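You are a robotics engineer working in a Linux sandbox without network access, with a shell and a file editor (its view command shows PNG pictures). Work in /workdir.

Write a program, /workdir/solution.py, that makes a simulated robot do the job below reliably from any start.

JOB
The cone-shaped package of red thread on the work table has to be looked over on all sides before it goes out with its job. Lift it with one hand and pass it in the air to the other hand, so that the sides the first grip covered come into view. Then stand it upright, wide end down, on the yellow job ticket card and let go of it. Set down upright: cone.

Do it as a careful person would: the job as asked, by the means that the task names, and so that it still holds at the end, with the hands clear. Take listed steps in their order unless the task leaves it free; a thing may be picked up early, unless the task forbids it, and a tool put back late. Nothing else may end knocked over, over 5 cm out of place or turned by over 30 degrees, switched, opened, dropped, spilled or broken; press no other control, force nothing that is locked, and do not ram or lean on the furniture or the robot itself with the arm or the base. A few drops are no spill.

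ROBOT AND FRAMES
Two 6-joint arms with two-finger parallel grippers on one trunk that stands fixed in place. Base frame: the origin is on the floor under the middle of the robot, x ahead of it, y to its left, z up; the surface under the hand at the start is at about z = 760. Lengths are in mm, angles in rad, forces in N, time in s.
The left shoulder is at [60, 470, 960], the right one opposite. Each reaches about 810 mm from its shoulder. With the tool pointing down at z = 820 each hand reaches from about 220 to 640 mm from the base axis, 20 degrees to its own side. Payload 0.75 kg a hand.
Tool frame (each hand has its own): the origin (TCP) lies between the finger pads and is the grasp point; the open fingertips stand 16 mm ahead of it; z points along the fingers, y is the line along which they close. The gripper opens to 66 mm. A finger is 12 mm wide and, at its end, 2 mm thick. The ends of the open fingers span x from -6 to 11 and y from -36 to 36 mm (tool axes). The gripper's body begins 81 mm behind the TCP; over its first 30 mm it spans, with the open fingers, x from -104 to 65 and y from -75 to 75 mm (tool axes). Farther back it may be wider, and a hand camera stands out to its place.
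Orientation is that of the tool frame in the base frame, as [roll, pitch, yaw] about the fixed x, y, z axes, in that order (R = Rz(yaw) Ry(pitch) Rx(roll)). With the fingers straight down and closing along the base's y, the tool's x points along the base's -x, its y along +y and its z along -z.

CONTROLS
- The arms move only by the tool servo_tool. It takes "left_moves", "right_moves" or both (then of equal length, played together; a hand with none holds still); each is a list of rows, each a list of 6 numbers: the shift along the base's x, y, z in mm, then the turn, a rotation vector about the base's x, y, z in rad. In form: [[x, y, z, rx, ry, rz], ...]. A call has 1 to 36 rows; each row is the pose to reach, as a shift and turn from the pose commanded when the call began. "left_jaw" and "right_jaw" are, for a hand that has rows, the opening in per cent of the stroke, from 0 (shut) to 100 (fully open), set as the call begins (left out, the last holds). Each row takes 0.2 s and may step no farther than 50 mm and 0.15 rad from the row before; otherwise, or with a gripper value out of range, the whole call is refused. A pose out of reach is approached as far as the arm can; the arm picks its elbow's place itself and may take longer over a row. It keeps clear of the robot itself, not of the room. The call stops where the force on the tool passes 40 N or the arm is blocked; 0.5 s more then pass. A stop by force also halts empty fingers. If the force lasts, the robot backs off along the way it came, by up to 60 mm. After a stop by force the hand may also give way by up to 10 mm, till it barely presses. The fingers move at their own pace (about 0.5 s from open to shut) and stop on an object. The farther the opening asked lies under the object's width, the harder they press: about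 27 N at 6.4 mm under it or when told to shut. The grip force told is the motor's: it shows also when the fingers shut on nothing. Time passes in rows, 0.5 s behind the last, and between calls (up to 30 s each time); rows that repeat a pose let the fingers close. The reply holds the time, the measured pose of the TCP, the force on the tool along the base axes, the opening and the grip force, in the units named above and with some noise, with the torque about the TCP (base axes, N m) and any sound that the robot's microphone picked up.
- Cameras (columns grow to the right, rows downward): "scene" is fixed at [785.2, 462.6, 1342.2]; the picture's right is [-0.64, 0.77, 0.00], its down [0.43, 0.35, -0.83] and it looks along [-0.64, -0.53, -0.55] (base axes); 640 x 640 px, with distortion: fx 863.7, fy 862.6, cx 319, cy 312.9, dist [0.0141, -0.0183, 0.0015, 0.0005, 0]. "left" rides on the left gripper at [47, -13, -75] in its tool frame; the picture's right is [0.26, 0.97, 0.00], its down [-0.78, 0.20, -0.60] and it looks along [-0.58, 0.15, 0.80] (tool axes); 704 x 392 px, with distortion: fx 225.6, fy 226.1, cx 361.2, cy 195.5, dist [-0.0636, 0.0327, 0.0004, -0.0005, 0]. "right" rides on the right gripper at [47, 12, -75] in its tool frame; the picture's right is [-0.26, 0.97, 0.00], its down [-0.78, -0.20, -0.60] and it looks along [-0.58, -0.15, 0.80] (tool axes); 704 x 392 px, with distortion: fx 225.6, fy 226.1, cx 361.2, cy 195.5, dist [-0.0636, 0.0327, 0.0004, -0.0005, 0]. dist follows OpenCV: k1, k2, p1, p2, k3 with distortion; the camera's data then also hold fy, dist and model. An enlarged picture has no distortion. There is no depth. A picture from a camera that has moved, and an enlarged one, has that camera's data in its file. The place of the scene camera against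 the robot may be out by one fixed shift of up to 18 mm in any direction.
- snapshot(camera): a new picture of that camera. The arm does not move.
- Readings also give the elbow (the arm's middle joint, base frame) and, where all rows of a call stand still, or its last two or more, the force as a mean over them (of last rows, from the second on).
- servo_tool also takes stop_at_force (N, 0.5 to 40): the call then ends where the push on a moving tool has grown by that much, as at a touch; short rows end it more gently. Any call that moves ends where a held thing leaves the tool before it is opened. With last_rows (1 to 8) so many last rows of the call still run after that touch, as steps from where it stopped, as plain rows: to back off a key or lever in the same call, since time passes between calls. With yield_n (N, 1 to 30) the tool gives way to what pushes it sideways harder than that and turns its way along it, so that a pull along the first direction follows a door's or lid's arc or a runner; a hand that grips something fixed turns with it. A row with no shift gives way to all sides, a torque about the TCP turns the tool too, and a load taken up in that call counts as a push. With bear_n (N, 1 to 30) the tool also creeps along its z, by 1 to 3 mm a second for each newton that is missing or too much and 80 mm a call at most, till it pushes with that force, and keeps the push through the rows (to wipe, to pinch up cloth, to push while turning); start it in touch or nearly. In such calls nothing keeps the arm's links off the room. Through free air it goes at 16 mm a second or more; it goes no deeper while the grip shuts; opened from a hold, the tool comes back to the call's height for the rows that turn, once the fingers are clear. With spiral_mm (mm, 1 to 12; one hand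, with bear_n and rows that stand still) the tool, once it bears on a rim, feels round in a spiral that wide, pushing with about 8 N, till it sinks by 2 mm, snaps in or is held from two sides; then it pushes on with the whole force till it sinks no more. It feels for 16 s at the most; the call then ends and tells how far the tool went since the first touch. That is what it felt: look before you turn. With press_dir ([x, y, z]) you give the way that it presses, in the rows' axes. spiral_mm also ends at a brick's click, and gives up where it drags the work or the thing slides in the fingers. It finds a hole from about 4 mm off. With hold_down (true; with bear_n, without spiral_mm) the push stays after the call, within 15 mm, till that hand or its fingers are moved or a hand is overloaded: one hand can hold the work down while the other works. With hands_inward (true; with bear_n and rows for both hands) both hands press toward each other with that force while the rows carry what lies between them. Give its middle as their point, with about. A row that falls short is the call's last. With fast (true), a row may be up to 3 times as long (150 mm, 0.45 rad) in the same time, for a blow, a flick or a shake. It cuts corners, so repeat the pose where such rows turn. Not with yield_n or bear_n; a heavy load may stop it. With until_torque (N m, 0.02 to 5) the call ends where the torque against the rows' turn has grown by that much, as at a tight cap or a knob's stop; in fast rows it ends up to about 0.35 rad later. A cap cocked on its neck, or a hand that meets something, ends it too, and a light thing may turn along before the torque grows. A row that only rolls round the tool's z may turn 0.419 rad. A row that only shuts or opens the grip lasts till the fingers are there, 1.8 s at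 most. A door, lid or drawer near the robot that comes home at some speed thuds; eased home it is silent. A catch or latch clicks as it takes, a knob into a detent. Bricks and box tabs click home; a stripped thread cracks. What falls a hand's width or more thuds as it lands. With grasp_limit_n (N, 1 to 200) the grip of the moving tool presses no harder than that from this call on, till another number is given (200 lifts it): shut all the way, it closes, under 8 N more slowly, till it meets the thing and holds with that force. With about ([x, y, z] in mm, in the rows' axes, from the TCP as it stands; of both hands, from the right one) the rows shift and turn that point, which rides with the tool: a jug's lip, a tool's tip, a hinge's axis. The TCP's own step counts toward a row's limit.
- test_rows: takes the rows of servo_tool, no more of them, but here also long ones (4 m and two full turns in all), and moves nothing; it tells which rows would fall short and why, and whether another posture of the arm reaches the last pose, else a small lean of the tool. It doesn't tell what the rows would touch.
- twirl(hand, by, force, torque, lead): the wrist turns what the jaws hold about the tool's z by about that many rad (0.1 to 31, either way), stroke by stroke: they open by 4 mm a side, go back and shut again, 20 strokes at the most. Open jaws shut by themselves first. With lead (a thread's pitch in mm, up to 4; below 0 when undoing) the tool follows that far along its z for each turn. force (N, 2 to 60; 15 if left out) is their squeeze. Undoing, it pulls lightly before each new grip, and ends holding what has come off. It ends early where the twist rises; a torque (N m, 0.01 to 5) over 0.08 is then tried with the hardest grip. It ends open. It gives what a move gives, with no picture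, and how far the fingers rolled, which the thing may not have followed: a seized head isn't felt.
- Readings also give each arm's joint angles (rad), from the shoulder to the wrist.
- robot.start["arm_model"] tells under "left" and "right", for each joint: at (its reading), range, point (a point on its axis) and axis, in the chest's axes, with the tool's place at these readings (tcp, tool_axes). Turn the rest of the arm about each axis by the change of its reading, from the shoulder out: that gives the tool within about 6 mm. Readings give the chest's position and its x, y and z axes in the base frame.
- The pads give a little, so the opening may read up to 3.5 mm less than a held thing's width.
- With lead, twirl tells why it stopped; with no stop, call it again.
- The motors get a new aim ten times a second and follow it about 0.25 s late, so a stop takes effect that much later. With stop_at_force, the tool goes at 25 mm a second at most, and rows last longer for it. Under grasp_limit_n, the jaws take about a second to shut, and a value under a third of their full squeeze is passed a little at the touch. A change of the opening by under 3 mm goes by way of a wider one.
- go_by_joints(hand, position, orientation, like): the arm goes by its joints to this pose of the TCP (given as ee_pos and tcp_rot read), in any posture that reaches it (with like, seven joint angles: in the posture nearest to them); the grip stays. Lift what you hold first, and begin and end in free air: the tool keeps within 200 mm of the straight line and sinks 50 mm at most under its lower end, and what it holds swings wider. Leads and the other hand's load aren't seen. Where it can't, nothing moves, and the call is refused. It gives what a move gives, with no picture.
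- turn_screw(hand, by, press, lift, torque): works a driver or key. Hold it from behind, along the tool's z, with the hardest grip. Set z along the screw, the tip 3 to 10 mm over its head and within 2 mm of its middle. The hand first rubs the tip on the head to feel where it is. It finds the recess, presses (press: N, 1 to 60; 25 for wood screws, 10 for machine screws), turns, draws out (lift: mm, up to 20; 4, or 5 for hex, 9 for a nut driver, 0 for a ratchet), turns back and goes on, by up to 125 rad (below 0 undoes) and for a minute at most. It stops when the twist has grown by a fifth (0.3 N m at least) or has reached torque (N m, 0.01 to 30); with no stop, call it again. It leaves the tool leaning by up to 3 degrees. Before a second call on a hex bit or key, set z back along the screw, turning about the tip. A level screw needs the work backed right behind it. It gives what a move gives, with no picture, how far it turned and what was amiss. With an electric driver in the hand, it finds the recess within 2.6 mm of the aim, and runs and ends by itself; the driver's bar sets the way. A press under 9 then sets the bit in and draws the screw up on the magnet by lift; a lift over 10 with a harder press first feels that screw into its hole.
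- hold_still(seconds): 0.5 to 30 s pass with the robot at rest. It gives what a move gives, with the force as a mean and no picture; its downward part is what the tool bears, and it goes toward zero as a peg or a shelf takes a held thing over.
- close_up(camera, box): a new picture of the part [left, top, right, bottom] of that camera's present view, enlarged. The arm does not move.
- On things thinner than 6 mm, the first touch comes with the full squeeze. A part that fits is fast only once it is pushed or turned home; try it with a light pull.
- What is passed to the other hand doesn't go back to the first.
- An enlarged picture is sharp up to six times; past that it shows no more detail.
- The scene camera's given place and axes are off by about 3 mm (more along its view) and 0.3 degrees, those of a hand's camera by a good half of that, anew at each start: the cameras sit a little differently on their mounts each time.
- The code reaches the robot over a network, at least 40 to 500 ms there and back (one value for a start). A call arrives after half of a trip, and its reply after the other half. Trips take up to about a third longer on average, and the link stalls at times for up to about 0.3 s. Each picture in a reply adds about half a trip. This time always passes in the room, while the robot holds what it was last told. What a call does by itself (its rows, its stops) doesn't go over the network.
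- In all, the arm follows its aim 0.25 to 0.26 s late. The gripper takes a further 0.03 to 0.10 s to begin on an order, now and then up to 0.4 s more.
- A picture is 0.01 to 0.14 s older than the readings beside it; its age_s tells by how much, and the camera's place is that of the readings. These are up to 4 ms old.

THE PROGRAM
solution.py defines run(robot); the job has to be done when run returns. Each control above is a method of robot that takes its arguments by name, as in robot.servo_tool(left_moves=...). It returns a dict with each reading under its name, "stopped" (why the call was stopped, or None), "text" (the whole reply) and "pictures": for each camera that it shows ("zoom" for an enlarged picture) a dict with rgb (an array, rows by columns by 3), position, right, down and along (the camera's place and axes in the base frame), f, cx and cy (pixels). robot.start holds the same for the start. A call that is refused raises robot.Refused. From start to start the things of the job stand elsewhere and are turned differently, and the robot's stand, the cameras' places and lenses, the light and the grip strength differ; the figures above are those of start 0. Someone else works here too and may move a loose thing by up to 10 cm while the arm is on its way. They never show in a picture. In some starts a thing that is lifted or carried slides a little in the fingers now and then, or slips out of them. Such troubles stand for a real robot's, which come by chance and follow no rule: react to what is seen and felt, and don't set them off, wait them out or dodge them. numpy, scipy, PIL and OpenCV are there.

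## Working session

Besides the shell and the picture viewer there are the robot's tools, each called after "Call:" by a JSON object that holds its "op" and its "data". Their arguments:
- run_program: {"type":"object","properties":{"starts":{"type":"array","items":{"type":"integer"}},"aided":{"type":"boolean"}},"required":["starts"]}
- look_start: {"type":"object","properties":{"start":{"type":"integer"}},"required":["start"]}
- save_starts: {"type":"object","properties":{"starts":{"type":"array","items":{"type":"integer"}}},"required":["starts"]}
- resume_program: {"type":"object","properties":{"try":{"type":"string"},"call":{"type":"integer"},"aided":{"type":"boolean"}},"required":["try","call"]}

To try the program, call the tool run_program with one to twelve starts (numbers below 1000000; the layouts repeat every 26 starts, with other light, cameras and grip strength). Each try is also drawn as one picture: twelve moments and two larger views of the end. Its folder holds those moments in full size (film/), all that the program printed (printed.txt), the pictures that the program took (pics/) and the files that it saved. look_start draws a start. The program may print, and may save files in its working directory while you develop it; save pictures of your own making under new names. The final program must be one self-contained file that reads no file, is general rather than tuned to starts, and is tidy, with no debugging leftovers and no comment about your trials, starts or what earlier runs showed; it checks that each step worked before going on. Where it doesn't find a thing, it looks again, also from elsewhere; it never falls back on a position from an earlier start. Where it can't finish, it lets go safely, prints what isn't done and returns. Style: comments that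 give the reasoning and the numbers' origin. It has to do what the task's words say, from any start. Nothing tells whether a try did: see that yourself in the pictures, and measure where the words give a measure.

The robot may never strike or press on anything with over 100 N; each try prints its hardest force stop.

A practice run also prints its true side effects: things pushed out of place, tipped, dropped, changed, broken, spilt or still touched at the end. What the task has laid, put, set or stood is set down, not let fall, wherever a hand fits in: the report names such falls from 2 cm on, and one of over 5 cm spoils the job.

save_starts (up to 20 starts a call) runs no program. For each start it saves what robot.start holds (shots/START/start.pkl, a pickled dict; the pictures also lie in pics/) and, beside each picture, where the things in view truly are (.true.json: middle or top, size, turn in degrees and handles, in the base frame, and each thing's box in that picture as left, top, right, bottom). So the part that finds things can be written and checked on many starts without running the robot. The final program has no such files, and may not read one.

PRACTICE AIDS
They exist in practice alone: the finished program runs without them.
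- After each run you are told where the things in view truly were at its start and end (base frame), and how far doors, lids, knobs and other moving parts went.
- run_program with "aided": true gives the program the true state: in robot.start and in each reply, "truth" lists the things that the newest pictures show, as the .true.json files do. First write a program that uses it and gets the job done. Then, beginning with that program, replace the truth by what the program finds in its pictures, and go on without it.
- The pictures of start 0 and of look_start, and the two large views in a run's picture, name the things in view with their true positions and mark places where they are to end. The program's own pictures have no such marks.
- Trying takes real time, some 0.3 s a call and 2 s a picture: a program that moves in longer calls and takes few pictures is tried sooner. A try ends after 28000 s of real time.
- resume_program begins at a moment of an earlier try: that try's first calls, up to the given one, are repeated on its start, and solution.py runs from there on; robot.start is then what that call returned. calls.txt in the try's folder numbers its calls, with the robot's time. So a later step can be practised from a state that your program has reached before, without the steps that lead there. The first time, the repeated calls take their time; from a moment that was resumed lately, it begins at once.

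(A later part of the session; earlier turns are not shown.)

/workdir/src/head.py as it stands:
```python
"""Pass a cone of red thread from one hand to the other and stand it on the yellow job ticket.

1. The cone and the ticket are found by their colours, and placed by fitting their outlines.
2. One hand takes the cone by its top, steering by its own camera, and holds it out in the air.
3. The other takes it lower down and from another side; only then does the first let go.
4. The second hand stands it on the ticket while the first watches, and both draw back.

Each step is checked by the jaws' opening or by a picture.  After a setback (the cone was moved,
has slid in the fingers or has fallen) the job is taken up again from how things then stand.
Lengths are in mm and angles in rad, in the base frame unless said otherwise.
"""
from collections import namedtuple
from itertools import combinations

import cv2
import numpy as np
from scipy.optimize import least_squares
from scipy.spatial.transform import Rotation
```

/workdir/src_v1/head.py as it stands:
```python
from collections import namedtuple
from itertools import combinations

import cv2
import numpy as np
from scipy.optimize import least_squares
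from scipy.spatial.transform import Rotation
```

```bash
cd /workdir && cat src/arm.py src/job.py
```

```text
# ----------------------------------------------------------------------------- moving
# Friction holds a joint still while its aim is within about this much (rad) of it: waist,
# shoulder, elbow, wrist, roll.  A little under what the readings show, so as not to overshoot.
DEAD_BAND = np.array([0.0025, 0.018, 0.009, 0.002, 0.0])
STROKE = 66.0
MOST_ROLL, MOST_BEND = 2.95, 1.7        # the ranges of the roll and the wrist, less 0.1 rad


class Setback(Exception):
    """A step didn't work; the job can be taken up again from a new look."""


def tool_axes(heading, pitch, roll=0.0):
    """The tool pointing `pitch` under the level toward `heading`; with no roll its jaws close
    level and its camera is on the underside."""
    return Rotation.from_euler("ZYZ", [heading, np.pi / 2 + pitch, roll]).as_matrix()


class Hand:
    """One arm.  Its tool is kept in the upright plane through the shoulder, so a pose is a place,
    a pitch and a roll.  The cone is round, so any heading will do; and only in that plane can
    the wrist pass through straight without the forearm having to flip."""

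    def __init__(self, robot, name, readings):
        self.robot, self.name, self.readings = robot, name, readings
        model = robot.start["arm_model"][name]
        points = np.array(model["point"])
        self.shoulder = points[1] + robot.start["chest position"]
        self.links = np.linalg.norm(np.diff([*points[[1, 3, 5]], model["tcp"]], axis=0), axis=1)
        # For turning this class's joint angles into the robot's own.
        self.sense = np.array([np.sign(model["axis"][0][2]), 1, 1, 1, 1])
        self.zero = np.array(model["at"])[[0, 1, 3, 5, 6]] - self.sense * self.joints(*self.pose)
        self.aim = self.joints(*self.pose)      # the joints as last commanded
        self.lost_aim = True            # ... and whether that is only a guess
        self.slack = np.zeros(5)        # where in its dead band each joint's aim lies
        self.sag = np.zeros(5)          # what the aim has to lead by besides
        self.held = None                # the held cone's foot and axis in the tool frame
        self.at_cone = False            # whether the fingers may be round the cone

    # ---- readings and geometry
    @property
    def place(self):
        return np.array(self.readings[self.name + "_ee_pos"])

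    @property
    def axes(self):
        return Rotation.from_euler("xyz", self.readings[self.name + "_tcp_rot"]).as_matrix()

    @property
    def width(self):
        return self.readings[self.name + "_gripper_width"]

    @property
    def pressing(self):
        return self.readings[self.name + "_grip_force"] > 5     # about 30 N shut, 0 otherwise

    @property
    def holding(self):
        return self.held is not None and self.width > 20    # even the nose is 27 mm thick

    @property
    def cone(self):
        """The held cone's foot and axis in the base frame."""
        return self.place + self.axes @ self.held[0], self.axes @ self.held[1]

    @property
    def pose(self):
        ahead, aside, up = turned(-self.heading(self.place) * UP) @ self.axes
        return self.place, np.arctan2(-up[2], ahead[2]), np.arctan2(aside[0], aside[1])

    def heading(self, point):
        return np.arctan2(point[1] - self.shoulder[1], point[0] - self.shoulder[0])

    def distance(self, point):
        return np.linalg.norm((point - self.shoulder)[:2])

    def outward(self, point):
        return unit((point - self.shoulder) * [1, 1, 0])

    def wrist(self, place, pitch):
        """How far out from the shoulder and how far under it the wrist is."""
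        return (np.array([self.distance(place), self.shoulder[2] - place[2]])
                - self.links[2] * np.array([np.cos(pitch), np.sin(pitch)]))

    def spare_reach(self, place, pitch):
        return self.links[:2].sum() - np.linalg.norm(self.wrist(place, pitch))

    def joints(self, place, pitch, roll):
        """Waist, shoulder, elbow, wrist (these three count downward) and roll for a pose."""
        out, under = self.wrist(place, pitch)
        a, b = self.links[:2]
        c = np.clip(np.hypot(out, under), 20.0, a + b - 1.0)
        shoulder = np.arctan2(under, out) - np.arccos((a * a + c * c - b * b) / (2 * a * c))
        elbow = np.arccos((c * c - a * a - b * b) / (2 * a * b))
        return np.array([self.heading(place), shoulder, elbow, pitch - shoulder - elbow, roll])

    def tool(self, joints):
        slopes = np.cumsum(joints[1:4])
        out, under = self.links @ np.cos(slopes), self.links @ np.sin(slopes)
        place = self.shoulder + [out * np.cos(joints[0]), out * np.sin(joints[0]), -under]
        return place, tool_axes(joints[0], slopes[2], joints[4])

    def pose_for(self, inner_point, inner_axis, point, axis, with_roll=True):
        """The pose that brings a point and a direction of the tool frame onto given ones."""
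        place = point
        for _ in range(3):      # the heading is the TCP's, which depends a little on the answer
            heading = self.heading(place)
            want = turned(-heading * UP) @ axis
            aside = np.clip(want[1] / np.hypot(*inner_axis[:2]), -1, 1)
            roll = (np.arctan2(inner_axis[1], -inner_axis[0]) - np.arcsin(aside)) * with_roll
            rolled = turned(roll * UP) @ inner_axis
            pitch = np.arctan2(want[0], want[2]) + np.arctan2(-rolled[2], -rolled[0])
            place = point - tool_axes(heading, pitch, roll) @ inner_point
        return place, pitch, roll

    def pose_across(self, inner_point, point, axis, pitch):
        """The pose with this pitch whose jaws close square to an axis, camera toward its foot."""
        local = tool_axes(self.heading(point), pitch).T @ axis
        roll = np.arctan2(-local[1], -local[0])
        if abs(roll - self.pose[2]) > np.pi and abs(roll) > MOST_ROLL:
            roll = -roll        # half a turn either way is alike: stay on the present side
        roll = np.clip(roll, -MOST_ROLL, MOST_ROLL)
        return point - tool_axes(self.heading(point), pitch, roll) @ inner_point, pitch, roll

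    # ---- commands
    def take_aim(self):
        """Rows count from the pose last commanded, which no reading gives.  Going by the joints
        to where the hand already is makes it known."""
        joints = self.joints(*self.pose) + self.sag
        place, axes = self.tool(joints)
        like = np.insert(self.zero + self.sense * joints, [2, 3], 0.0)
        self.readings.update(self.robot.go_by_joints(
            hand=self.name, position=place.tolist(), like=like.tolist(),
            orientation=Rotation.from_matrix(axes).as_euler("xyz").tolist()))
        self.aim, self.slack, self.lost_aim = joints, np.zeros(5), False

    def play(self, aims, opening=None):
        """Command these joint aims as rows; it is a setback if the arm stops or loses the cone."""
        path = [self.aim]
        for aim in aims:
            # A row may step 50 mm and 0.15 rad.  No joint goes faster than that either: the elbow
            # of a stretched arm would have to race, and fall behind.
            shift = np.linalg.norm(self.tool(aim)[0] - self.tool(path[-1])[0])
            step = aim - path[-1]
            turn = max(abs(step[0]) + abs(step[1:4].sum()) + abs(step[4]), np.abs(step).max())
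            path += list(np.linspace(path[-1], aim, int(max(shift / 45, turn / 0.14)) + 2)[1:])
        order = {} if opening is None else {self.name + "_jaw": min(100 * opening / STROKE, 100.0)}
        for first in range(0, len(path) - 1, 22):       # 22 rows stay under half a turn
            (start, start_axes), *poses = [self.tool(q) for q in path[first:first + 23]]
            order[self.name + "_moves"] = [
                np.r_[place - start, Rotation.from_matrix(axes @ start_axes.T).as_rotvec()].tolist()
                for place, axes in poses]
            reply = self.robot.servo_tool(**order)
            self.readings.update(reply)
            self.aim = path[first + len(poses)]
            fault = reply["stopped"] or ("out of reach" in reply["text"] and "out of reach")
            if fault:           # the rows ended somewhere on the way
                self.aim, self.slack, self.lost_aim = self.joints(*self.pose), np.zeros(5), True
            if self.held is not None and not self.holding:
                self.held = None
                raise Setback(f"the cone has slipped out of the {self.name} hand")
            if fault:
                raise Setback(f"the {self.name} hand was stopped: {fault}")

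    def move(self, place, pitch, roll=0.0, step=30.0, opening=None, free=True):
        """Go straight to a pose, at `step` mm a row.  What is left over after a `free` move, one
        that touches nothing, is put down to sag and made up for from then on."""
        start, goal = np.hstack(self.pose), np.r_[place, pitch, roll]
        way = goal - start
        count = int(max(np.linalg.norm(way[:3]) / step, np.abs(way[3:]).sum() / 0.11))
        path = [self.joints(p[:3], p[3], p[4]) for p in np.linspace(start, goal, count + 2)]
        aims = []
        for before, joints in zip(path, path[1:]):
            # A joint that turns round has its aim carried across the dead band at once; one that
            # hardly moves (under 5 mrad at the shoulder) only part of the way.
            self.slack = np.clip(self.slack + 8 * (joints - before), -DEAD_BAND, DEAD_BAND)
            aims.append(joints + self.sag + self.slack)
        self.play(aims + aims[-1:], opening)
        if free and not self.lost_aim:
            self.sag = np.clip(self.aim - self.joints(*self.pose) - self.slack, -0.05, 0.05)

    def shift(self, by, **how):
        place, pitch, roll = self.pose
        self.move(place + by, pitch, roll, **how)

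    def touch_down(self, way):
        """Lower the held cone along `way`, and on until the table bears it.  The force readings are
        too rough to tell, but the soft arm then stays above its aim: in free air it follows
        within 2 mm."""
        place, pitch, roll = self.pose
        for deeper in range(4, 36, 3):
            goal = place + way - deeper * UP
            self.move(goal, pitch, roll, step=4.0, free=False)
            if self.place[2] - goal[2] > 3:
                self.slack = np.zeros(5)        # stay there, but push no more
                self.play([self.joints(*self.pose) + self.sag] * 2)
                return
        raise Setback("the cone doesn't meet the table")

    def jaws(self, opening):
        if opening > 0:
            self.held = None
        self.play([self.aim] * 4, opening)


    def ease(self):
        """Let go by 5 mm a side only: wide open, the fingers would come near the other hand's."""
        self.jaws(self.width + 11)

# ----------------------------------------------------------------------------- the job
# A grip: the tool's pitch against the standing cone, the height on the cone's axis where the
# pads bear, and that spot in the tool frame (the fingertips' middle is at x = 3).  The first
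# hand takes the top of the winding from above, the second its middle from the side; by the
# grippers' measures that leaves 5 mm between their fingers and 15 mm between their bodies, and
# the second hand's camera stays 16 mm over the table when the cone is set down.
Grip = namedtuple("Grip", "pitch height pad")
HIGH_GRIP = Grip(np.radians(55), 89.0, np.array([3.0, 0.0, 10.0]))
LOW_GRIP = Grip(np.radians(15), 55.0, np.array([3.0, 0.0, 6.0]))
# For a cone that was dropped: well within the winding, yet so high that the hand clears the table.
SPARE_GRIP = Grip(np.radians(45), 78.0, np.array([3.0, 0.0, 8.0]))
# The lowest corners of a hand, in the tool frame: of its camera, its body and its wrist.
UNDERSIDE = np.array([[65.0, 0.0, -74.0], [65.0, 0.0, -111.0], [35.0, 0.0, -200.0]])
CARRY_HEIGHT = 75.0     # of the cone's foot: clearly in the air, yet no long fall if it slips


def is_standing(axis):
    return axis[2] > 0.8


def on_table(point):
    return np.r_[point[:2], TABLE]


def meeting_point(bearing):
    """Where the cone's foot is while it changes hands.  At 470 mm from the robot's middle the arms
    meet at 98 degrees whatever the bearing, so that the two grips lie on different sides."""
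    return np.array([470 * np.cos(bearing), 470 * np.sin(bearing), TABLE + CARRY_HEIGHT])


def inner_axis(pitch):
    """The cone's axis in the frame of a tool that grips it at this pitch."""
    return np.array([-np.cos(pitch), 0.0, -np.sin(pitch)])


def grip_pitch(axis):
    return np.arctan2(-axis[2], -axis[0])


class Job:
    def __init__(self, robot):
        self.robot = robot
        self.readings = dict(robot.start)
        self.hands = [Hand(robot, name, self.readings) for name in ("left", "right")]
        self.giver = None       # the hand that lifts the cone
        self.passed = False     # whether the other one has had it from that hand, in the air
        self.ticket = None      # the ticket's middle, as last seen
        self.meeting = meeting_point(0.0)

    def other(self, hand):
        return self.hands[hand is self.hands[0]]

    @property
    def taker(self):
        return self.other(self.giver)

    # ---- looking
    def view(self, camera):
        return View(self.robot.snapshot(camera=camera)["pictures"][camera], camera == "scene")

    def enlarged(self, camera, view, points):
        """A close-up round some points: outlines come out several times more exactly."""
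        pixels = view.pixels(points)
        size = np.array(view.red.shape[::-1])
        middle = (pixels.min(0) + pixels.max(0)) / 2
        half = np.clip((0.65 * np.ptp(pixels, axis=0) / size).max(), 1 / 12, 0.5) * size
        middle = np.clip(middle, half, size - half)
        box = [int(v) for v in np.r_[middle - half, middle + half]]
        picture = self.robot.close_up(camera=camera, box=box)["pictures"]["zoom"]
        return View(picture, camera == "scene")

    def find(self, finder):
        """Look for a thing on the table: with the scene camera, then with each hand's camera,
        which is swung over its own half of the table.  A hand is out by up to 6 degrees, or 45 mm
        at 450: so the search goes on till it has seen the thing from nearer than that."""
        best = finder(self.view("scene"))
        nearest = 0.0 if best else np.inf
        for hand in self.hands:
            if nearest < 450:
                break
            for degrees in (50, 25, 72, -5):        # toward the robot's middle
                heading = -np.sign(hand.shoulder[1]) * np.radians(degrees)
                place = hand.shoulder + 380 * np.array([np.cos(heading), np.sin(heading), 0])
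                hand.move(on_table(place) + 290 * UP, np.radians(75))
                view = self.view(hand.name)
                seen = finder(view)
                if seen and np.linalg.norm(seen.place - view.eye) < nearest:
                    best, nearest = seen, np.linalg.norm(seen.place - view.eye)
                seen = finder(self.view("scene"))   # the arm may have been in its way
< truncated lines 299-335 >
...pitch)

    def gauge(self, foot, axis):
        """The way from the cone's lowest point to the ticket's middle, and the cone's axis with the
        ticket taken as level.  Both come from one picture, so the camera's own errors drop out."""
        spread = dict(sd_place=40.0, sd_turn=0.15)      # the errors of two arms add up
        for camera, higher in ((self.giver.name, 0), ("scene", 0), (self.giver.name, 70)):
            if higher:
                self.watch(self.giver, higher)
            view = self.view(camera)
            ticket, cone = view.ticket(), view.cone_near(foot, swing(UP, axis), **spread)
            if ticket and cone:
                both = np.vstack([cone.place + CONE_SHAPE @ cone.axes.T,
                                  ticket.place + TICKET_SHAPE @ ticket.axes.T])
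                view = self.enlarged(camera, view, both)
                close = view.ticket(), view.cone_near(cone.place, cone.axes, **spread)
                if all(close):
                    ticket, cone = close
                level = swing(ticket.axes[:, 2], UP)
                axis = level @ cone.axes[:, 2]
                return level @ (ticket.place - cone.place) + RIM * np.hypot(*axis[:2]) * UP, axis
        if self.taker.holding:      # with both hands empty, the whole table can be searched
            self.put_down(self.taker)
        raise Setback("no camera sees both the cone and the ticket")

    # ---- handling
    def back_out(self, hand):
        """Draw the fingers straight back from the cone, rising at least by one in four."""
        if hand.at_cone:
            if hand.pressing:
                hand.ease()
            back = -hand.axes[:, 2]
            hand.shift(70 * np.r_[back[:2], max(back[2], 0.25)], step=12.0)
            hand.at_cone = False

    def stand_by(self, hand):
        """Take an empty hand back toward its shoulder: 100 mm over a standing cone, and 250 mm
        or more short of the meeting point, where it is clear of the other hand."""
        self.back_out(hand)
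        if hand.place[2] < TABLE + 170:
            hand.shift((TABLE + 190 - hand.place[2]) * UP - 30 * hand.outward(hand.place))
        if hand.lost_aim:
            hand.take_aim()
        out = min(hand.distance(self.meeting) - 250, 350)
        place = on_table(hand.shoulder + out * hand.outward(self.meeting)) + 220 * UP
        if np.linalg.norm(place - hand.place) > 25 or hand.width < STROKE - 3:
            hand.move(place, np.radians(50), opening=STROKE)

    def grasp(self, hand, cone, grip, pitch=None):
        """Bring the open jaws round the cone along the tool's z, and shut them.  A hand's readings
        are out by degrees, but its camera is fixed to its fingers: so it looks anew before each
        step, and the error dies away with the distance.  `pitch` is given for a lying cone."""
        def aim(gap):
            pad, axis = grip.pad + [0, 0, gap], cone.axes[:, 2]
            if pitch is not None:
                return hand.pose_across(pad, cone.place + grip.height * axis, axis, pitch)
            # A steep tool can't follow the cone's sideways lean by rolling, and needn't.
            return hand.pose_for(pad, inner_axis(grip.pitch), cone.place + grip.height * axis, axis,
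                                 with_roll=grip.pitch < 0.6)

        # At 62 mm the high grip's fingertips are still over the cone's top, wherever it stands.
        gaps = [120, 62, 25, 0]
        for look in range(16):
            hand.move(*aim(gaps[0]), step=12.0 if look else 30.0)
            hand.at_cone = True
            seen = self.view(hand.name).cone_near(cone.place, cone.axes)
            # The first look also takes up the difference between two cameras.
            if seen is None or np.linalg.norm(seen.place - cone.place) > (25 if look else 75):
                raise Setback("the cone isn't where it was")
            cone = seen
            off = hand.axes.T @ (aim(gaps[0])[0] - hand.place)
            # The open jaws clear the cone by 4 mm a side, so sideways counts most.  Friction lets
            # the arm settle no better than 2 or 3 mm, so later tries ask for less.
            if (np.abs(off) < np.array([2.0, 1.5, 2.5]) + 0.07 * gaps[0] + 0.15 * look).all():
                gaps.pop(0)
                if not gaps:
                    break
        else:
            raise Setback(f"the {hand.name} hand doesn't get round the cone")
        hand.jaws(0)
        # The pads' lower edge meets the cone first, and they give by a millimetre or two.
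        if abs(hand.width - cone_width(grip.height - 7) + 1.5) > 6:
            hand.jaws(STROKE)
            raise Setback(f"the {hand.name} hand's grip missed")
        hand.held = hand.axes.T @ (cone.place - hand.place), hand.axes.T @ cone.axes[:, 2]

    def lift(self, hand):
        """Raise the cone till it clears the table however it swings."""
        place, pitch, _ = hand.pose
        rise = (TABLE + CARRY_HEIGHT + np.linalg.norm(hand.held[0]) - place[2]) * UP
        if rise[2] > 20:
            # Keep the elbow bent: on a straight arm the joints' friction reads as a great force.
            inward = max(35 - hand.spare_reach(place + rise, pitch), 0.0)
            hand.shift(rise - inward * hand.outward(place), step=12.0)
        if hand.lost_aim:
            hand.take_aim()

    def standing_axis(self, hand):
        """How the held cone is to be stood: upright, or leaning outward by just enough to keep the
        hand 10 mm off the table.  It rights itself from up to 30 degrees."""
        foot, axis = hand.held
        x, _, z = (UNDERSIDE - foot).T
        least_pitch = (np.arctan2(x, -z) + np.arcsin(10 / np.hypot(x, z))).max()
        lean = max(least_pitch - grip_pitch(axis), 0.0)
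        return np.cos(lean) * UP + np.sin(lean) * hand.outward(hand.place)

    def carry(self, hand, point, with_roll=True):
        """Bring the cone's foot to a point; it may slide in the fingers on the way."""
        for _ in range(3):
            pose = hand.pose_for(*hand.held, point, self.standing_axis(hand), with_roll)
            if hand.spare_reach(*pose[:2]) < 5:
                self.put_down(hand)
                raise Setback(f"the {hand.name} hand doesn't reach that far with this grip")
            hand.move(*pose, step=15.0)
            self.look_at_held(hand)
            if np.linalg.norm(hand.cone[0] - point) < 15:
                return

    def put_down(self, hand):
        """Stand the cone on the table between the arms, where this hand reaches with any grip."""
        self.stand_by(self.other(hand))
        self.lift(hand)
        point = on_table(self.meeting - 50 * hand.outward(self.meeting)) + 35 * UP
        hand.move(*hand.pose_for(*hand.held, point, self.standing_axis(hand)), step=12.0)
        hand.touch_down(-20 * UP)
        hand.jaws(STROKE)
        self.stand_by(hand)

    # ---- the steps
    def choose_meeting(self, cone):
        """Straight ahead suits both arms best, but the table's edge may run at a slant.  So keep to
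        the bearings between the cone and the ticket, where there surely is table under the cone,
        as far as both hands reach."""
        wanted = np.clip(0.0, *sorted(np.arctan2(p[1], p[0]) for p in (cone, self.ticket)))
        for bearing in np.linspace(wanted, 0.0, 12):
            self.meeting = meeting_point(bearing)
            if all(hand.spare_reach(self.meeting + grip.height * UP, grip.pitch) > 60
                   for hand, grip in ((self.giver, HIGH_GRIP), (self.taker, LOW_GRIP))):
                break

    def pick(self):
        """Take the cone from the table; once it has been passed, only with the second hand."""
        for hand in self.hands:
            self.stand_by(hand)
        ticket, cone = self.find(View.ticket), self.find(View.cone_on_table)
        if ticket:      # a fallen cone may cover it; it is looked at again before it is used
            self.ticket = on_table(ticket.place)
        if cone is None or self.ticket is None:
            raise Setback("no camera finds the " + ("ticket" if cone else "cone"))
        if not is_standing(cone.axes[:, 2]):
            self.pick_lying(cone)
            return
        cone = cone._replace(place=on_table(cone.place), axes=np.eye(3))

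        def stretch(giver):     # the high grip reaches 80 mm less far than the low one's 780
            return max(giver.distance(cone.place) + 80, self.other(giver).distance(self.ticket))

        if self.passed:
            hand, grip, points = self.taker, SPARE_GRIP, [cone.place, self.ticket]
        else:
            if self.giver is None or stretch(self.giver) > 780:
                self.giver = min(self.hands, key=stretch)
            self.choose_meeting(cone.place)
            hand, grip, points = self.giver, HIGH_GRIP, [cone.place]
        # A flatter tool reaches farther.
        farthest = max(points, key=hand.distance) + grip.height * UP
        while grip.pitch > 0.3 and hand.spare_reach(farthest, grip.pitch) < 22:
            grip = grip._replace(pitch=grip.pitch - 0.04)
        self.grasp(hand, cone, grip)

    def pick_lying(self, cone):
        """Take a cone that has fallen over, across its axis, in a grip that can stand it up."""
        axis = cone.axes[:, 2]
        radius = cone_width(SPARE_GRIP.height) / 2
        point = on_table(cone.place + SPARE_GRIP.height * axis) + radius * UP
        cone = cone._replace(place=point - SPARE_GRIP.height * axis)
        # Pointing down, a hand reaches about 640 mm from its shoulder.
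        if not self.passed and (self.giver is None or self.giver.distance(point) > 640):
            self.giver = min(self.hands, key=lambda hand: hand.distance(point))
        hand = self.taker if self.passed else self.giver

        def drawback(pitch):    # best is the low grip's pitch against the cone, with level jaws
            place, _, roll = hand.pose_across(SPARE_GRIP.pad, point, axis, pitch)
            axes = tool_axes(hand.heading(place), pitch, roll)
            bend = hand.joints(place, pitch, roll)[3]
            if hand.spare_reach(place, pitch) < 20 or bend > MOST_BEND:
                return np.inf
            return abs(grip_pitch(axes.T @ axis) - LOW_GRIP.pitch) + 1.5 * abs(axes[2, 1])

        pitch = min(np.radians(np.arange(44, 104, 2)), key=drawback)
        if drawback(pitch) == np.inf:
            raise Setback(f"the cone lies out of the {hand.name} hand's reach")
        self.grasp(hand, cone, SPARE_GRIP, pitch)
        # Nearer to the shoulder the tool can point more steeply, and so grip more squarely.
        if angle(self.standing_axis(hand), UP) > 0.3:
            hand.shift(15 * UP - 90 * hand.outward(hand.place), step=10.0)
            hand.touch_down(-10 * UP)
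            hand.jaws(STROKE)
            raise Setback("the lying cone had to be drawn nearer for a better grip")

    def hand_over(self):
        """Hold the cone out between the arms; let go only when the other hand has it."""
        giver, taker = self.giver, self.taker

        def check_room():       # flatter or lower, the fingers would meet; steeper, the bodies
            foot, axis = giver.held
            if not (44 < np.degrees(grip_pitch(axis)) < 65 and (HIGH_GRIP.pad - foot) @ axis > 84):
                self.put_down(giver)
                raise Setback("this grip leaves the other hand no room, so the cone is taken anew")

        if not taker.holding:
            self.stand_by(taker)
            self.lift(giver)
            self.look_at_held(giver)
            check_room()
            self.carry(giver, self.meeting, with_roll=False)
            check_room()
            foot, axis = giver.cone
            self.grasp(taker, Seen(foot, swing(UP, axis), 1, 1), LOW_GRIP)
        giver.ease()
        self.passed = taker.holding
        if not self.passed:
            raise Setback("the cone was lost between the hands")

    def set_down(self):
        """Stand the cone on the ticket.  Its hand can't see under it, so the other one watches."""
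        hand = self.taker
        self.stand_by(self.giver)
        self.lift(hand)
        self.look_at_held(hand)
        self.carry(hand, self.ticket + 50 * UP)
        self.watch(self.giver)
        down = False
        for look in range(12):
            foot, told_axis = hand.cone
            way, axis = self.gauge(foot, told_axis)
            off, gap, wanted = np.linalg.norm(way[:2]), -way[2], self.standing_axis(hand)
            if off > 60:        # so far that the watching hand has to move too
                self.ticket = on_table(foot + way)
                raise Setback("the ticket isn't where it was")
            # The whole rim is on the card within 6.6 mm of its middle; later tries ask for less.
            if off < 4.5 + look / 2 and angle(axis, wanted) < 0.05 + look / 100 and gap < 24:
                if down and gap < 4:
                    break
                hand.touch_down(way)
                down = True
            else:
                if down:
                    hand.shift(10 * UP, step=5.0)
                upright = swing(axis, wanted) @ told_axis
                hand.move(*hand.pose_for(*hand.held, foot + way + 15 * UP, upright), step=12.0)
                down = False
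        else:
            raise Setback("the cone doesn't come to rest on the ticket")
        hand.jaws(STROKE)
        self.stand_by(hand)
        # With the hands off it, it must stand upright, its middle well within the card's 38 mm.
        way, axis = self.gauge(foot, UP)
        if np.linalg.norm(way[:2]) > 15 or angle(axis, UP) > 0.15:
            raise Setback("the cone doesn't stand on the middle of the ticket")
        self.stand_by(self.giver)

    def attempt(self):
        """Take the job on from however things stand."""
        if not any(hand.holding for hand in self.hands):
            self.pick()
        if not self.passed:
            self.hand_over()
        self.set_down()

    def give_up(self):
        """Leave the cone standing on the table and the hands clear."""
        for hand in sorted(self.hands, key=lambda hand: not hand.holding):
            if hand.holding and self.other(hand).holding:
                hand.ease()
            if hand.holding:
                self.put_down(hand)
            self.stand_by(hand)


def run(robot):
    job = Job(robot)
    # Each move or slip of the cone costs an attempt, so there are plenty.
    for step in [job.attempt] * 12 + [job.give_up] * 3:
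        try:
            step()
        except (Setback, robot.Refused, ValueError) as trouble:     # the last: a fit broke down
            print(f"Setback: {trouble}.")
            continue
        if step == job.attempt:
            print("Done: the cone has changed hands in the air and stands on the ticket.")
            return
        break
    print("Not done: " + ("" if job.passed else "passing the cone to the other hand, and ")
          + "standing the cone on the ticket.")
```

```bash
cd /workdir && sed -n 78,132p src/job.py; cat tg.py; cat tsee.py; cat tsee2.py; cat src/dev.py
```

```text
        nearest = 0.0 if best else np.inf
        for hand in self.hands:
            if nearest < 450:
                break
            for degrees in (50, 25, 72, -5):        # toward the robot's middle
                heading = -np.sign(hand.shoulder[1]) * np.radians(degrees)
                place = hand.shoulder + 380 * np.array([np.cos(heading), np.sin(heading), 0])
                hand.move(on_table(place) + 290 * UP, np.radians(75))
                view = self.view(hand.name)
                seen = finder(view)
                if seen and np.linalg.norm(seen.place - view.eye) < nearest:
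                    best, nearest = seen, np.linalg.norm(seen.place - view.eye)
                seen = finder(self.view("scene"))   # the arm may have been in its way
                if seen:
                    best, nearest = seen, 0.0
                if nearest < 450:
                    break
            self.stand_by(hand)
        return best

    def look_at_held(self, hand):
        """Measure how the cone sits in the fingers, with the hand's own camera."""
        view = self.view(hand.name)
        # Should it have slid or swung far, the opening tells at what height it is held now.
        height = np.interp(-hand.width, [-cone_width(14), -cone_width(98), -28], [14, 98, 110])
        guesses = [hand.held] + [(SPARE_GRIP.pad - height * axis, axis)
                                 for axis in map(inner_axis, np.radians([45, 15, 75, -15]))]
        fits = []
        for foot, axis in guesses:
            place, axes = hand.place + hand.axes @ foot, swing(UP, hand.axes @ axis)
            cone = view.cone_near(place, axes, sd_place=15.0, sd_turn=0.25)
            fits += [cone] if cone else []
            if cone and cone.score > 0.9:
                break
        if not fits:            # it can't be steered unseen: stand it down as if it hung upright
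            hand.held = SPARE_GRIP.pad - height * hand.axes[2], hand.axes[2]
            self.put_down(hand)
            raise Setback(f"the {hand.name} hand's camera doesn't see the cone in its fingers")
        cone = max(fits, key=lambda fit: fit.score)
        hand.held = hand.axes.T @ (cone.place - hand.place), hand.axes.T @ cone.axes[:, 2]

    def watch(self, hand, higher=0.0):
        """Put an empty hand's camera about 290 mm from the ticket, looking down on it through the
        gap between the fingertips, which is 13 degrees off the tool's z."""
        reach = hand.distance(self.ticket)
        back = np.clip(235, reach - 570, reach - 150)
        high = np.sqrt(max(290**2 - back**2, 170**2)) + higher
        pitch = np.arctan2(high, back) + np.radians(13)
        eye = self.ticket + (45 + high) * UP - back * hand.outward(self.ticket)
        hand.move(eye - tool_axes(hand.heading(self.ticket), pitch) @ [47, 0, -75], pitch)

    def gauge(self, foot, axis):
        """The way from the cone's lowest point to the ticket's middle, and the cone's axis with the
        ticket taken as level.  Both come from one picture, so the camera's own errors drop out."""
        spread = dict(sd_place=40.0, sd_turn=0.15)      # the errors of two arms add up
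from tl import *
import ov
g = ov.__dict__
_best = g['best_of']
def spy(fits, share):
    print('    fits', [(round(f.score,2), round(f.share,2)) for f in fits])
    return _best(fits, share)
g['best_of'] = spy
ims=[]
for f in sys.argv[1:]:
    pic=load(f); v=View(pic,'scene' in f); print(f)
    t=v.ticket(); print('  ticket', t and t.place)
    c=v.cone_near(np.array([487,-285,775.]),np.eye(3),40.,.15); print('  cone', c and c.place)
    ims.append(overlay(pic,v,t,TICKET_SHAPE,v.yellow,v.yellowness,300))
sheet(ims,4)
import pickle,json,time
exec(open('src/head.py').read()+open('src/see.py').read())
np.set_printoptions(precision=1,suppress=True,linewidth=200)
for i in range(26):
    s=pickle.load(open(f'shots/{i}/start.pkl','rb'))
    T={t['name']:t for t in json.load(open(f'shots/{i}/pics/000_scene.true.json'))['things']}
    c0=np.array(T['cone of thread']['centre'][:2]+[760]); t0=np.array(T['job ticket']['centre'])
    o=f'{i:2d}'; t=time.time()
    for c in ['scene','left','right']:
        v=View(s['pictures'][c],c=='scene'); a=v.cone_on_table(); b=v.ticket()
        o+=f' |{c[0]} '+(f'{(a.place-c0).round().astype(int)} {np.degrees(angle(a.axes[:,2],UP)):.0f} {a.score:.2f} {a.share:.1f}' if a else '-')+' T '+(f'{(b.place-t0).round().astype(int)} {b.score:.2f} {b.share:.1f}' if b else '-')
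    print(o,f'{time.time()-t:.1f}s')
import pickle,json,time
exec(open('src/head.py').read()+open('src/see.py').read())
np.set_printoptions(precision=1,suppress=True,linewidth=200)
for i in range(1000,1060):
    s=pickle.load(open(f'shots/{i}/start.pkl','rb'))
    T={t['name']:t for t in json.load(open(f'shots/{i}/pics/000_scene.true.json'))['things']}
    c0=np.array(T['cone of thread']['centre'][:2]+[760]); t0=np.array(T['job ticket']['centre'])
    o=f'{i:2d}'; t=time.time()
    for c in ['scene','left','right']:
        v=View(s['pictures'][c],c=='scene'); a=v.cone_on_table(); b=v.ticket()
        o+=f' |{c[0]} '+(f'{(a.place-c0).round().astype(int)} {np.degrees(angle(a.axes[:,2],UP)):.0f} {a.score:.2f} {a.share:.1f}' if a else '-')+' T '+(f'{(b.place-t0).round().astype(int)} {b.score:.2f} {b.share:.1f}' if b else '-')
    print(o,f'{time.time()-t:.1f}s')


# ---- development only: log every call
np.set_printoptions(precision=1, suppress=True, linewidth=220)
import traceback
_LOG = []
_print = print
def log(*a):
    _LOG.append(' '.join(str(x) for x in a))
def print(*a):
    log('PRINT', *a); _print(*a)
_TR = {}
def _truth(r):
    for t in r.get('truth', []) or []:
        if t['name'].startswith('cone'): _TR['c'] = (t['centre'], t['tilt'])
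        if t['name'].startswith('job'): _TR['t'] = t['centre']
class _Robot:
    def __init__(s, r): s.r = r; s.start = r.start; s.Refused = r.Refused; s.n = 0; s.pics = []
    def __getattr__(s, k):
        f = getattr(s.r, k)
        def g(**kw):
            s.n += 1; r = f(**kw); _truth(r)
            if r.get('stopped'): log('STOPPED', r['stopped'])
            snd = [l for l in r['text'].split('\n') if 'sound' in l.lower() or 'heard' in l.lower()]
            if snd: log('SOUND', snd)
            _TR['n'] = s.n
            return r
        return g
_move, _jaws, _near, _gauge, _cih = Hand.move, Hand.jaws, View.cone_near, Job.gauge, Job.look_at_held
def _m(self, place, *a, **kw):
    p0 = self.place
    try: _move(self, place, *a, **kw)
    finally:
        log(f"{_TR['n']:3d} {self.readings['t']:5.1f} {self.name[0]} to", place, 'd', int(np.linalg.norm(place - p0)), 'err', self.place - place, 'p/r', np.degrees(self.pose[1:]).round(), 'sag', (1000*self.sag[:4]).round().astype(int), 'w', self.width, _TR.get('c', ''))
def _j(self, o):
    try: _jaws(self, o)
    finally: log(f"{_TR['n']:3d} {self.readings['t']:5.1f} {self.name[0]} jaws", round(o), 'w', self.width, self.readings[self.name + '_grip_force'], _TR.get('c', ''))
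def _n(self, place, axes, *a):
    s = _near(self, place, axes, *a)
    log(f"{_TR['n']:3d}      near", *(('None',) if s is None else (s.place - place, np.degrees(s.axes[:, 2]), round(s.score, 2), round(s.share, 2))))
    return s
def _g(self, *a, **k):
    r = _gauge(self, *a, **k)
    log('       gauge', r[0], np.degrees(r[1][:2]), 'true', 'c' in _TR and 't' in _TR and (np.array(_TR['t']) - _TR['c'][0] + [0, 0, 59], _TR['c'][1]))
    return r
def _c(self, hand, *a, **k):
    _cih(self, hand, *a, **k); foot, axis = hand.held
    log('       in hand: pad height', round((HIGH_GRIP.pad - foot) @ axis, 1), 'off', foot - (foot @ axis) * axis, 'pitch/side', np.degrees([np.arctan2(-axis[2], -axis[0]), np.arcsin(axis[1])]))
Hand.move, Hand.jaws, View.cone_near, Job.gauge, Job.look_at_held = _m, _j, _n, _g, _c
_run = run
def run(robot):
    _TR.clear(); _LOG.clear(); _TR['n'] = 0; _truth(robot.start)
    try: _run(_Robot(robot))
    except Exception:
        print(traceback.format_exc())
    open('log.txt', 'w').write('\n'.join(_LOG).replace('array', '').replace('np.float64', '') + '\n')
```

```bash
cd /workdir && ls runs | tail -30; cat runs/024_start37/printed.txt; cat runs/024_start33/printed.txt; cat runs/024_start33/calls.txt | cut -c1-170 | head -120; ls runs/024_start33/pics | grep png | tr '\n' ' '
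```

```text
018_start13
018_start18
018_start22
018_start23
018_start3
018_start5
019_start0
019_start11
019_start16
019_start17
019_start2
019_start22
020_start17
020_start19
020_start2
020_start22
020_start4
020_start7
024_start32
024_start33
024_start34
024_start35
024_start36
024_start37
024_start38
024_start39
024_start40
024_start41
024_start42
024_start43
Setback: no camera sees both the cone and the ticket.
Setback: the cone has slipped out of the right hand.
Setback: no camera sees both the cone and the ticket.
Setback: the cone isn't where it was.
Setback: the cone has slipped out of the right hand.
Done: the cone has changed hands in the air and stands on the ticket.
Setback: the cone has slipped out of the left hand.
Setback: the cone has slipped out of the left hand.
Setback: the cone has slipped out of the left hand.
Setback: the left hand was stopped: stopped in row 1 (left hand): the held thing left the tool; the commanded pose is now the measured one.
Done: the cone has changed hands in the air and stands on the ticket.
1 0.8 s go_by_joints
2 6.2 s servo_tool
3 9.9 s servo_tool
4 10.8 s go_by_joints
5 14.9 s servo_tool
6 15.2 s snapshot
7 15.6 s snapshot
8 18.2 s servo_tool
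9 18.4 s snapshot
10 20.5 s servo_tool
11 20.7 s snapshot
12 22.8 s servo_tool
13 23.0 s snapshot
14 24.7 s servo_tool
15 24.9 s snapshot
16 26.5 s servo_tool
17 26.7 s snapshot
18 28.6 s servo_tool
19 30.7 s servo_tool
20 30.9 s snapshot
21 34.4 s servo_tool
22 36.2 s servo_tool
23 38.3 s servo_tool
24 39.2 s go_by_joints
25 41.8 s servo_tool
26 42.0 s snapshot
27 42.3 s snapshot
28 44.5 s servo_tool
29 44.7 s snapshot
30 46.1 s servo_tool
31 46.4 s snapshot
32 48.5 s servo_tool
33 48.7 s snapshot
34 50.4 s servo_tool
35 50.6 s snapshot
36 52.2 s servo_tool
37 52.4 s snapshot
38 54.3 s servo_tool
39 56.4 s servo_tool
40 56.6 s snapshot
41 59.4 s servo_tool
42 59.6 s snapshot
43 60.8 s servo_tool
44 62.5 s servo_tool
45 64.6 s servo_tool
46 65.6 s go_by_joints
47 68.5 s servo_tool
48 68.7 s snapshot
49 69.1 s snapshot
50 71.8 s servo_tool
51 72.0 s snapshot
52 73.5 s servo_tool
53 73.7 s snapshot
54 75.7 s servo_tool
55 75.9 s snapshot
56 77.7 s servo_tool
57 77.9 s snapshot
58 79.6 s servo_tool
59 79.8 s snapshot
60 81.6 s servo_tool
61 84.0 s servo_tool
62 85.0 s servo_tool
63 86.8 s servo_tool
64 88.9 s servo_tool
65 89.8 s go_by_joints
66 92.6 s servo_tool
67 92.8 s snapshot
68 93.2 s snapshot
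69 95.7 s servo_tool
70 95.9 s snapshot
71 97.3 s servo_tool
72 97.5 s snapshot
73 99.5 s servo_tool
74 99.8 s snapshot
75 101.4 s servo_tool
76 101.8 s snapshot
77 103.4 s servo_tool
78 103.7 s snapshot
79 104.9 s servo_tool
80 105.1 s snapshot
81 107.0 s servo_tool
82 109.1 s servo_tool
83 109.3 s snapshot
84 110.7 s servo_tool
85 111.0 s snapshot
86 114.4 s servo_tool
87 114.7 s snapshot
88 116.1 s servo_tool
89 116.3 s snapshot
90 118.4 s servo_tool
91 118.6 s snapshot
92 120.3 s servo_tool
93 120.5 s snapshot
94 122.1 s servo_tool
95 122.3 s snapshot
96 123.8 s servo_tool
97 124.0 s snapshot
98 125.2 s servo_tool
99 125.5 s snapshot
100 127.3 s servo_tool
101 128.9 s servo_tool
102 131.1 s servo_tool
103 134.0 s servo_tool
104 134.2 s snapshot
105 137.8 s servo_tool
106 138.0 s snapshot
107 141.5 s servo_tool
108 141.7 s snapshot
109 142.1 s close_up
110 143.9 s servo_tool
111 144.1 s snapshot
112 144.6 s close_up
113 147.1 s servo_tool
114 148.2 s servo_tool
115 148.4 s snapshot
116 148.7 s close_up
117 150.6 s servo_tool
118 152.7 s servo_tool
119 154.7 s servo_tool
120 158.0 s servo_tool
000_left.png 000_right.png 000_scene.png 008_scene.png 009_scene.png 011_left.png 013_left.png 016_left.png 018_left.png 021_left.png 024_left.png 032_scene.png 033_scene.png 035_left.png 037_left.png 040_left.png 042_left.png 044_left.png 048_left.png 050_left.png 058_scene.png 059_scene.png 061_left.png 063_left.png 066_left.png 068_left.png 070_left.png 081_scene.png 082_scene.png 084_left.png 086_left.png 089_left.png 091_left.png 093_left.png 096_left.png 099_left.png 102_left.png 104_right.png 106_right.png 109_right.png 111_right.png 113_right.png 115_right.png 118_right.png 124_right.png 126_right.png 129_left.png 130_zoom.png 132_left.png 133_zoom.png 136_left.png 137_zoom.png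 143_left.png 144_zoom.png 
```

```bash
cd /workdir && cat tl.py ov.py mont.py; P=runs/024_start33/pics; python3 mont.py 3 0.8 $P/021_left.png $P/024_left.png $P/035_left.png $P/044_left.png $P/048_left.png $P/050_left.png $P/070_left.png $P/099_left.png $P/102_left.png; ls runs/024_start33 runs/024_start33/film
```

```text
from ov import *
import glob
from PIL import Image
def load(f):
    d=json.load(open(f[:-4]+'.json')); d['rgb']=np.array(Image.open(f).convert('RGB')); return d
if __name__=='__main__':
    ims=[]
    for f in sys.argv[1:]:
        pic=load(f); v=View(pic,'scene' in f); t=time.time(); s=v.cone_on_table()
        print(f, s and (s.place+58.5*s.axes[:,2], np.degrees([np.arctan2(s.axes[1,2], s.axes[0,2]), np.arcsin(s.axes[2,2])]), round(s.score,2), round(s.share,2), int(np.linalg.norm(s.place-v.eye))), round(time.time()-t,1))
        ims.append(overlay(pic,v,s,CONE_SHAPE,v.red,v.redness,300))
    sheet(ims,5)
import pickle,json,time,sys
exec(open('src/head.py').read()+open('src/see.py').read())
np.set_printoptions(precision=1,suppress=True,linewidth=200)
def overlay(pic,v,seen,shape,mask,colour,size=420):
    rgb=np.ascontiguousarray(pic['rgb'][...,::-1])
    bl=v.blobs(mask,4)
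    if seen is not None:
        P=v.pixels(seen.place+shape@seen.axes.T); lo,hi=P.min(0),P.max(0)
    else:
        P=None; q=np.argwhere(bl[0])[:,::-1] if bl else np.array([[0,0],[600,400]]); lo,hi=q.min(0),q.max(0)
    c=(lo+hi)/2; k=size/(max(hi-lo)*1.3)
    M=np.array([[k,0,size/2-k*c[0]],[0,k,size/2-k*c[1]]])
    out=cv2.warpAffine(rgb,M,(size,size),flags=cv2.INTER_CUBIC)
    tr=lambda p:(p@M[:,:2].T+M[:,2])
    if P is not None:
        cv2.polylines(out,[(cv2.convexHull(tr(P).astype(np.float32))*16).astype(np.int32)],True,(0,255,0),1,cv2.LINE_AA,4)
    for b in bl:
        o=v.outline(b,colour)
        if o is None: continue
        px=cv2.projectPoints(np.c_[o[0]/v.f,np.ones(len(o[0]))],np.zeros(3),np.zeros(3),v.lens,v.dist)[0][:,0]
        for p,d in zip(tr(px),o[1]): cv2.circle(out,tuple(p.round().astype(int)),1,(255,0,255) if d else (255,128,0),-1)
    return out
def sheet(ims,cols,out='pics/m.png'):
    while len(ims)%cols: ims.append(np.zeros_like(ims[0]))
    cv2.imwrite(out,np.vstack([np.hstack(ims[i:i+cols]) for i in range(0,len(ims),cols)]))
if __name__=='__main__':
    ims=[]
    for a in sys.argv[1:]:
        i,c,w=a.split(':'); c={'s':'scene','l':'left','r':'right'}[c]
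        pic=pickle.load(open(f'shots/{i}/start.pkl','rb'))['pictures'][c]; v=View(pic,c=='scene')
        ims.append(overlay(pic,v,v.cone_on_table(),CONE_SHAPE,v.red,v.redness) if w=='c' else overlay(pic,v,v.ticket(),TICKET_SHAPE,v.yellow,v.yellowness))
    sheet(ims,3)
import sys,glob
from PIL import Image, ImageDraw
def mont(files,cols,scale,out='pics/m.png'):
    ims=[Image.open(f).convert('RGB') for f in files]
    w=max(i.width for i in ims); h=max(i.height for i in ims)
    W=Image.new('RGB',(w*cols,h*((len(ims)+cols-1)//cols)))
    for j,(i,f) in enumerate(zip(ims,files)):
        ImageDraw.Draw(i).text((4,4),f.split('/')[-1],fill=(0,255,255),font_size=18)
        W.paste(i,(w*(j%cols),h*(j//cols)))
    W.resize((int(W.width*scale),int(W.height*scale)),Image.LANCZOS).save(out)
if __name__=='__main__':
    mont(sys.argv[3:],int(sys.argv[1]),float(sys.argv[2]))
runs/024_start33:
calls.txt
film
film.png
pics
printed.txt
solution.py

runs/024_start33/film:
00_0s.png
01_15s.png
02_27s.png
03_42s.png
04_54s.png
05_69s.png
06_76s.png
07_93s.png
08_100s.png
09_118s.png
10_142s.png
11_162s.png
```

View /workdir/pics/m.png

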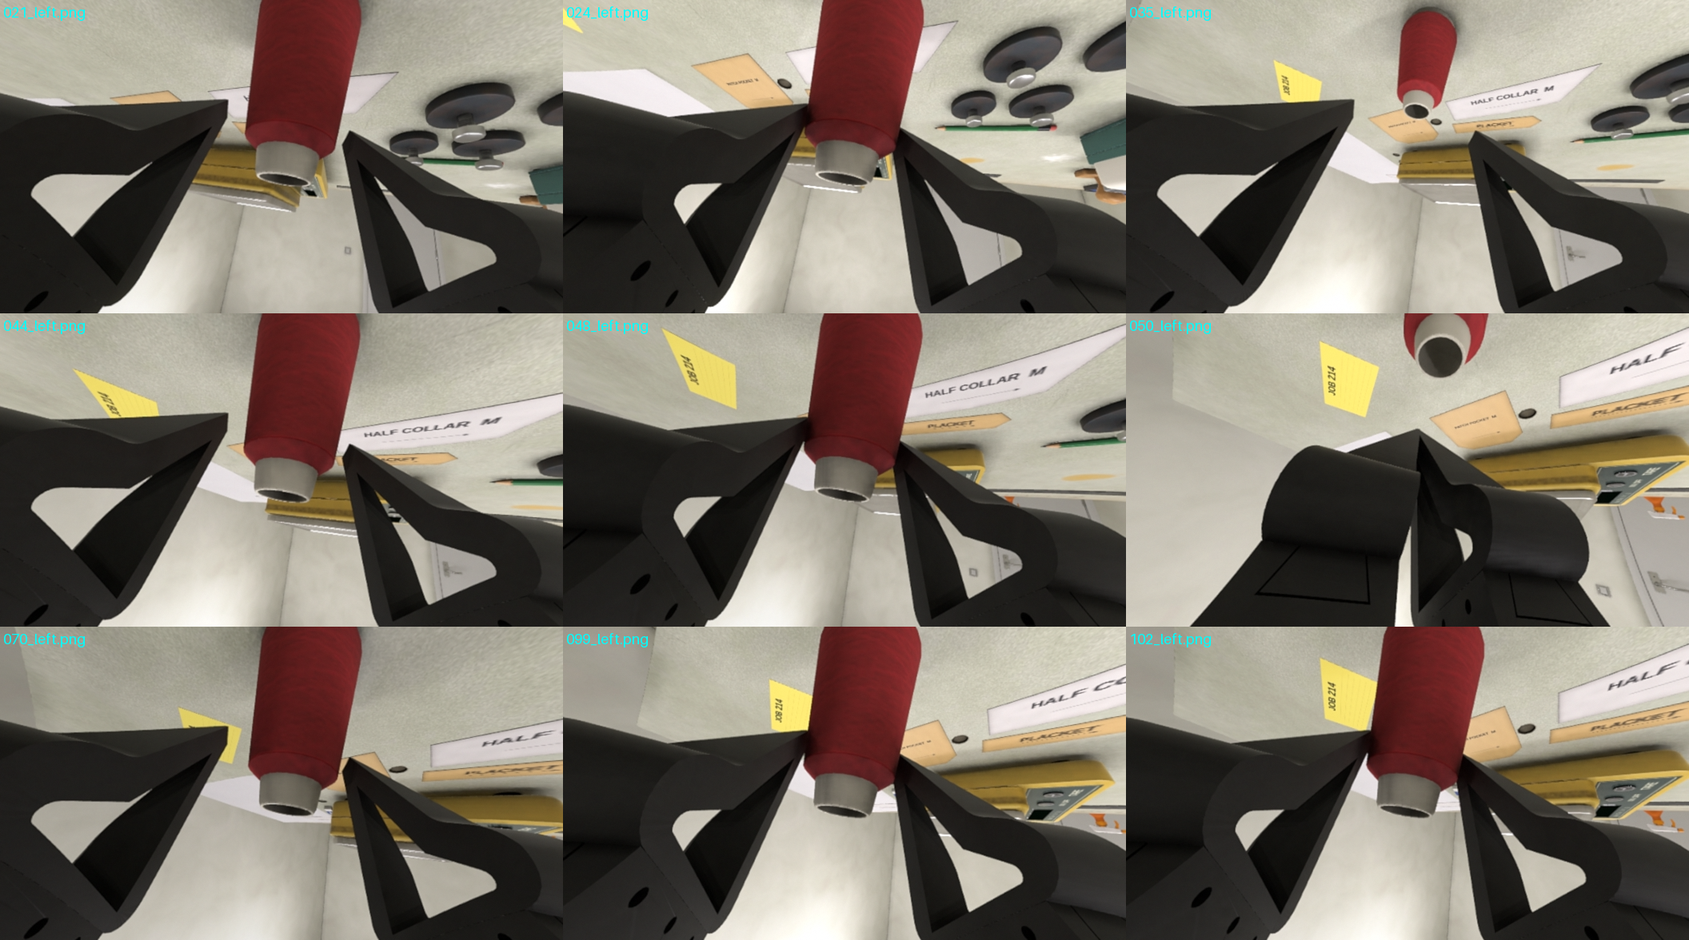

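```bash
cd /workdir && python3 tg.py runs/024_start37/pics/{055_left,056_scene,058_left,124_left,125_scene,127_left,197_left,198_scene,200_left,201_zoom,204_left,211_left}.png
```

```text
runs/024_start37/pics/055_left.png
    fits [(np.float64(0.79), np.float64(0.68)), (np.float64(0.2), np.float64(0.68))]
  ticket None
    fits [(np.float64(0.94), np.float64(0.77))]
  cone [ 491.9 -293.5  785.6]
runs/024_start37/pics/056_scene.png
    fits [(np.float64(0.78), np.float64(0.6)), (np.float64(0.76), np.float64(0.6))]
  ticket None
    fits [(np.float64(0.96), np.float64(0.97))]
  cone [ 492.6 -298.5  779.4]
runs/024_start37/pics/058_left.png
    fits [(np.float64(0.78), np.float64(0.54)), (np.float64(0.28), np.float64(0.72))]
  ticket None
    fits [(np.float64(0.92), np.float64(0.75))]
  cone [ 494.2 -296.5  784.9]
runs/024_start37/pics/124_left.png
    fits [(np.float64(0.78), np.float64(0.67)), (np.float64(0.15), np.float64(0.67))]
  ticket None
    fits [(np.float64(0.93), np.float64(0.79))]
  cone [ 492.1 -297.6  783.3]
runs/024_start37/pics/125_scene.png
    fits [(np.float64(0.78), np.float64(0.59)), (np.float64(0.76), np.float64(0.59))]
  ticket None
    fits [(np.float64(0.96), np.float64(0.96))]
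  cone [ 492.6 -300.9  778.6]
runs/024_start37/pics/127_left.png
    fits [(np.float64(0.79), np.float64(0.63)), (np.float64(-0.21), np.float64(0.63))]
  ticket None
    fits [(np.float64(0.92), np.float64(0.75))]
  cone [ 495.  -300.4  782.9]
runs/024_start37/pics/197_left.png
    fits [(np.float64(0.77), np.float64(0.67)), (np.float64(0.19), np.float64(0.68))]
  ticket None
    fits [(np.float64(0.93), np.float64(0.82))]
  cone [ 490.6 -296.1  785.3]
runs/024_start37/pics/198_scene.png
    fits [(np.float64(0.8), np.float64(0.62)), (np.float64(-4.23), np.float64(0.22))]
  ticket None
    fits [(np.float64(0.96), np.float64(0.98))]
  cone [ 491.3 -299.9  780.3]
runs/024_start37/pics/200_left.png
    fits [(np.float64(0.83), np.float64(0.67)), (np.float64(-0.13), np.float64(0.68))]
  ticket [ 489.7 -297.5  771.6]
    fits [(np.float64(0.92), np.float64(0.78))]
  cone [ 493.5 -299.4  784.7]
runs/024_start37/pics/201_zoom.png
    fits [(np.float64(0.83), np.float64(0.63)), (np.float64(-0.18), np.float64(0.62))]
  ticket [ 490.6 -298.   771. ]
    fits [(np.float64(0.97), np.float64(0.83))]
  cone [ 492.  -296.1  788. ]
runs/024_start37/pics/204_left.png
    fits [(np.float64(0.84), np.float64(0.55)), (np.float64(-0.14), np.float64(0.54))]
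  ticket [ 490.9 -298.5  771.1]
    fits [(np.float64(0.92), np.float64(0.78))]
  cone [ 494.5 -302.8  766.5]
runs/024_start37/pics/211_left.png
    fits [(np.float64(0.82), np.float64(0.54)), (np.float64(-0.14), np.float64(0.55))]
  ticket [ 491.  -298.2  771. ]
    fits [(np.float64(0.93), np.float64(0.97))]
  cone [ 495.  -302.8  765. ]
```

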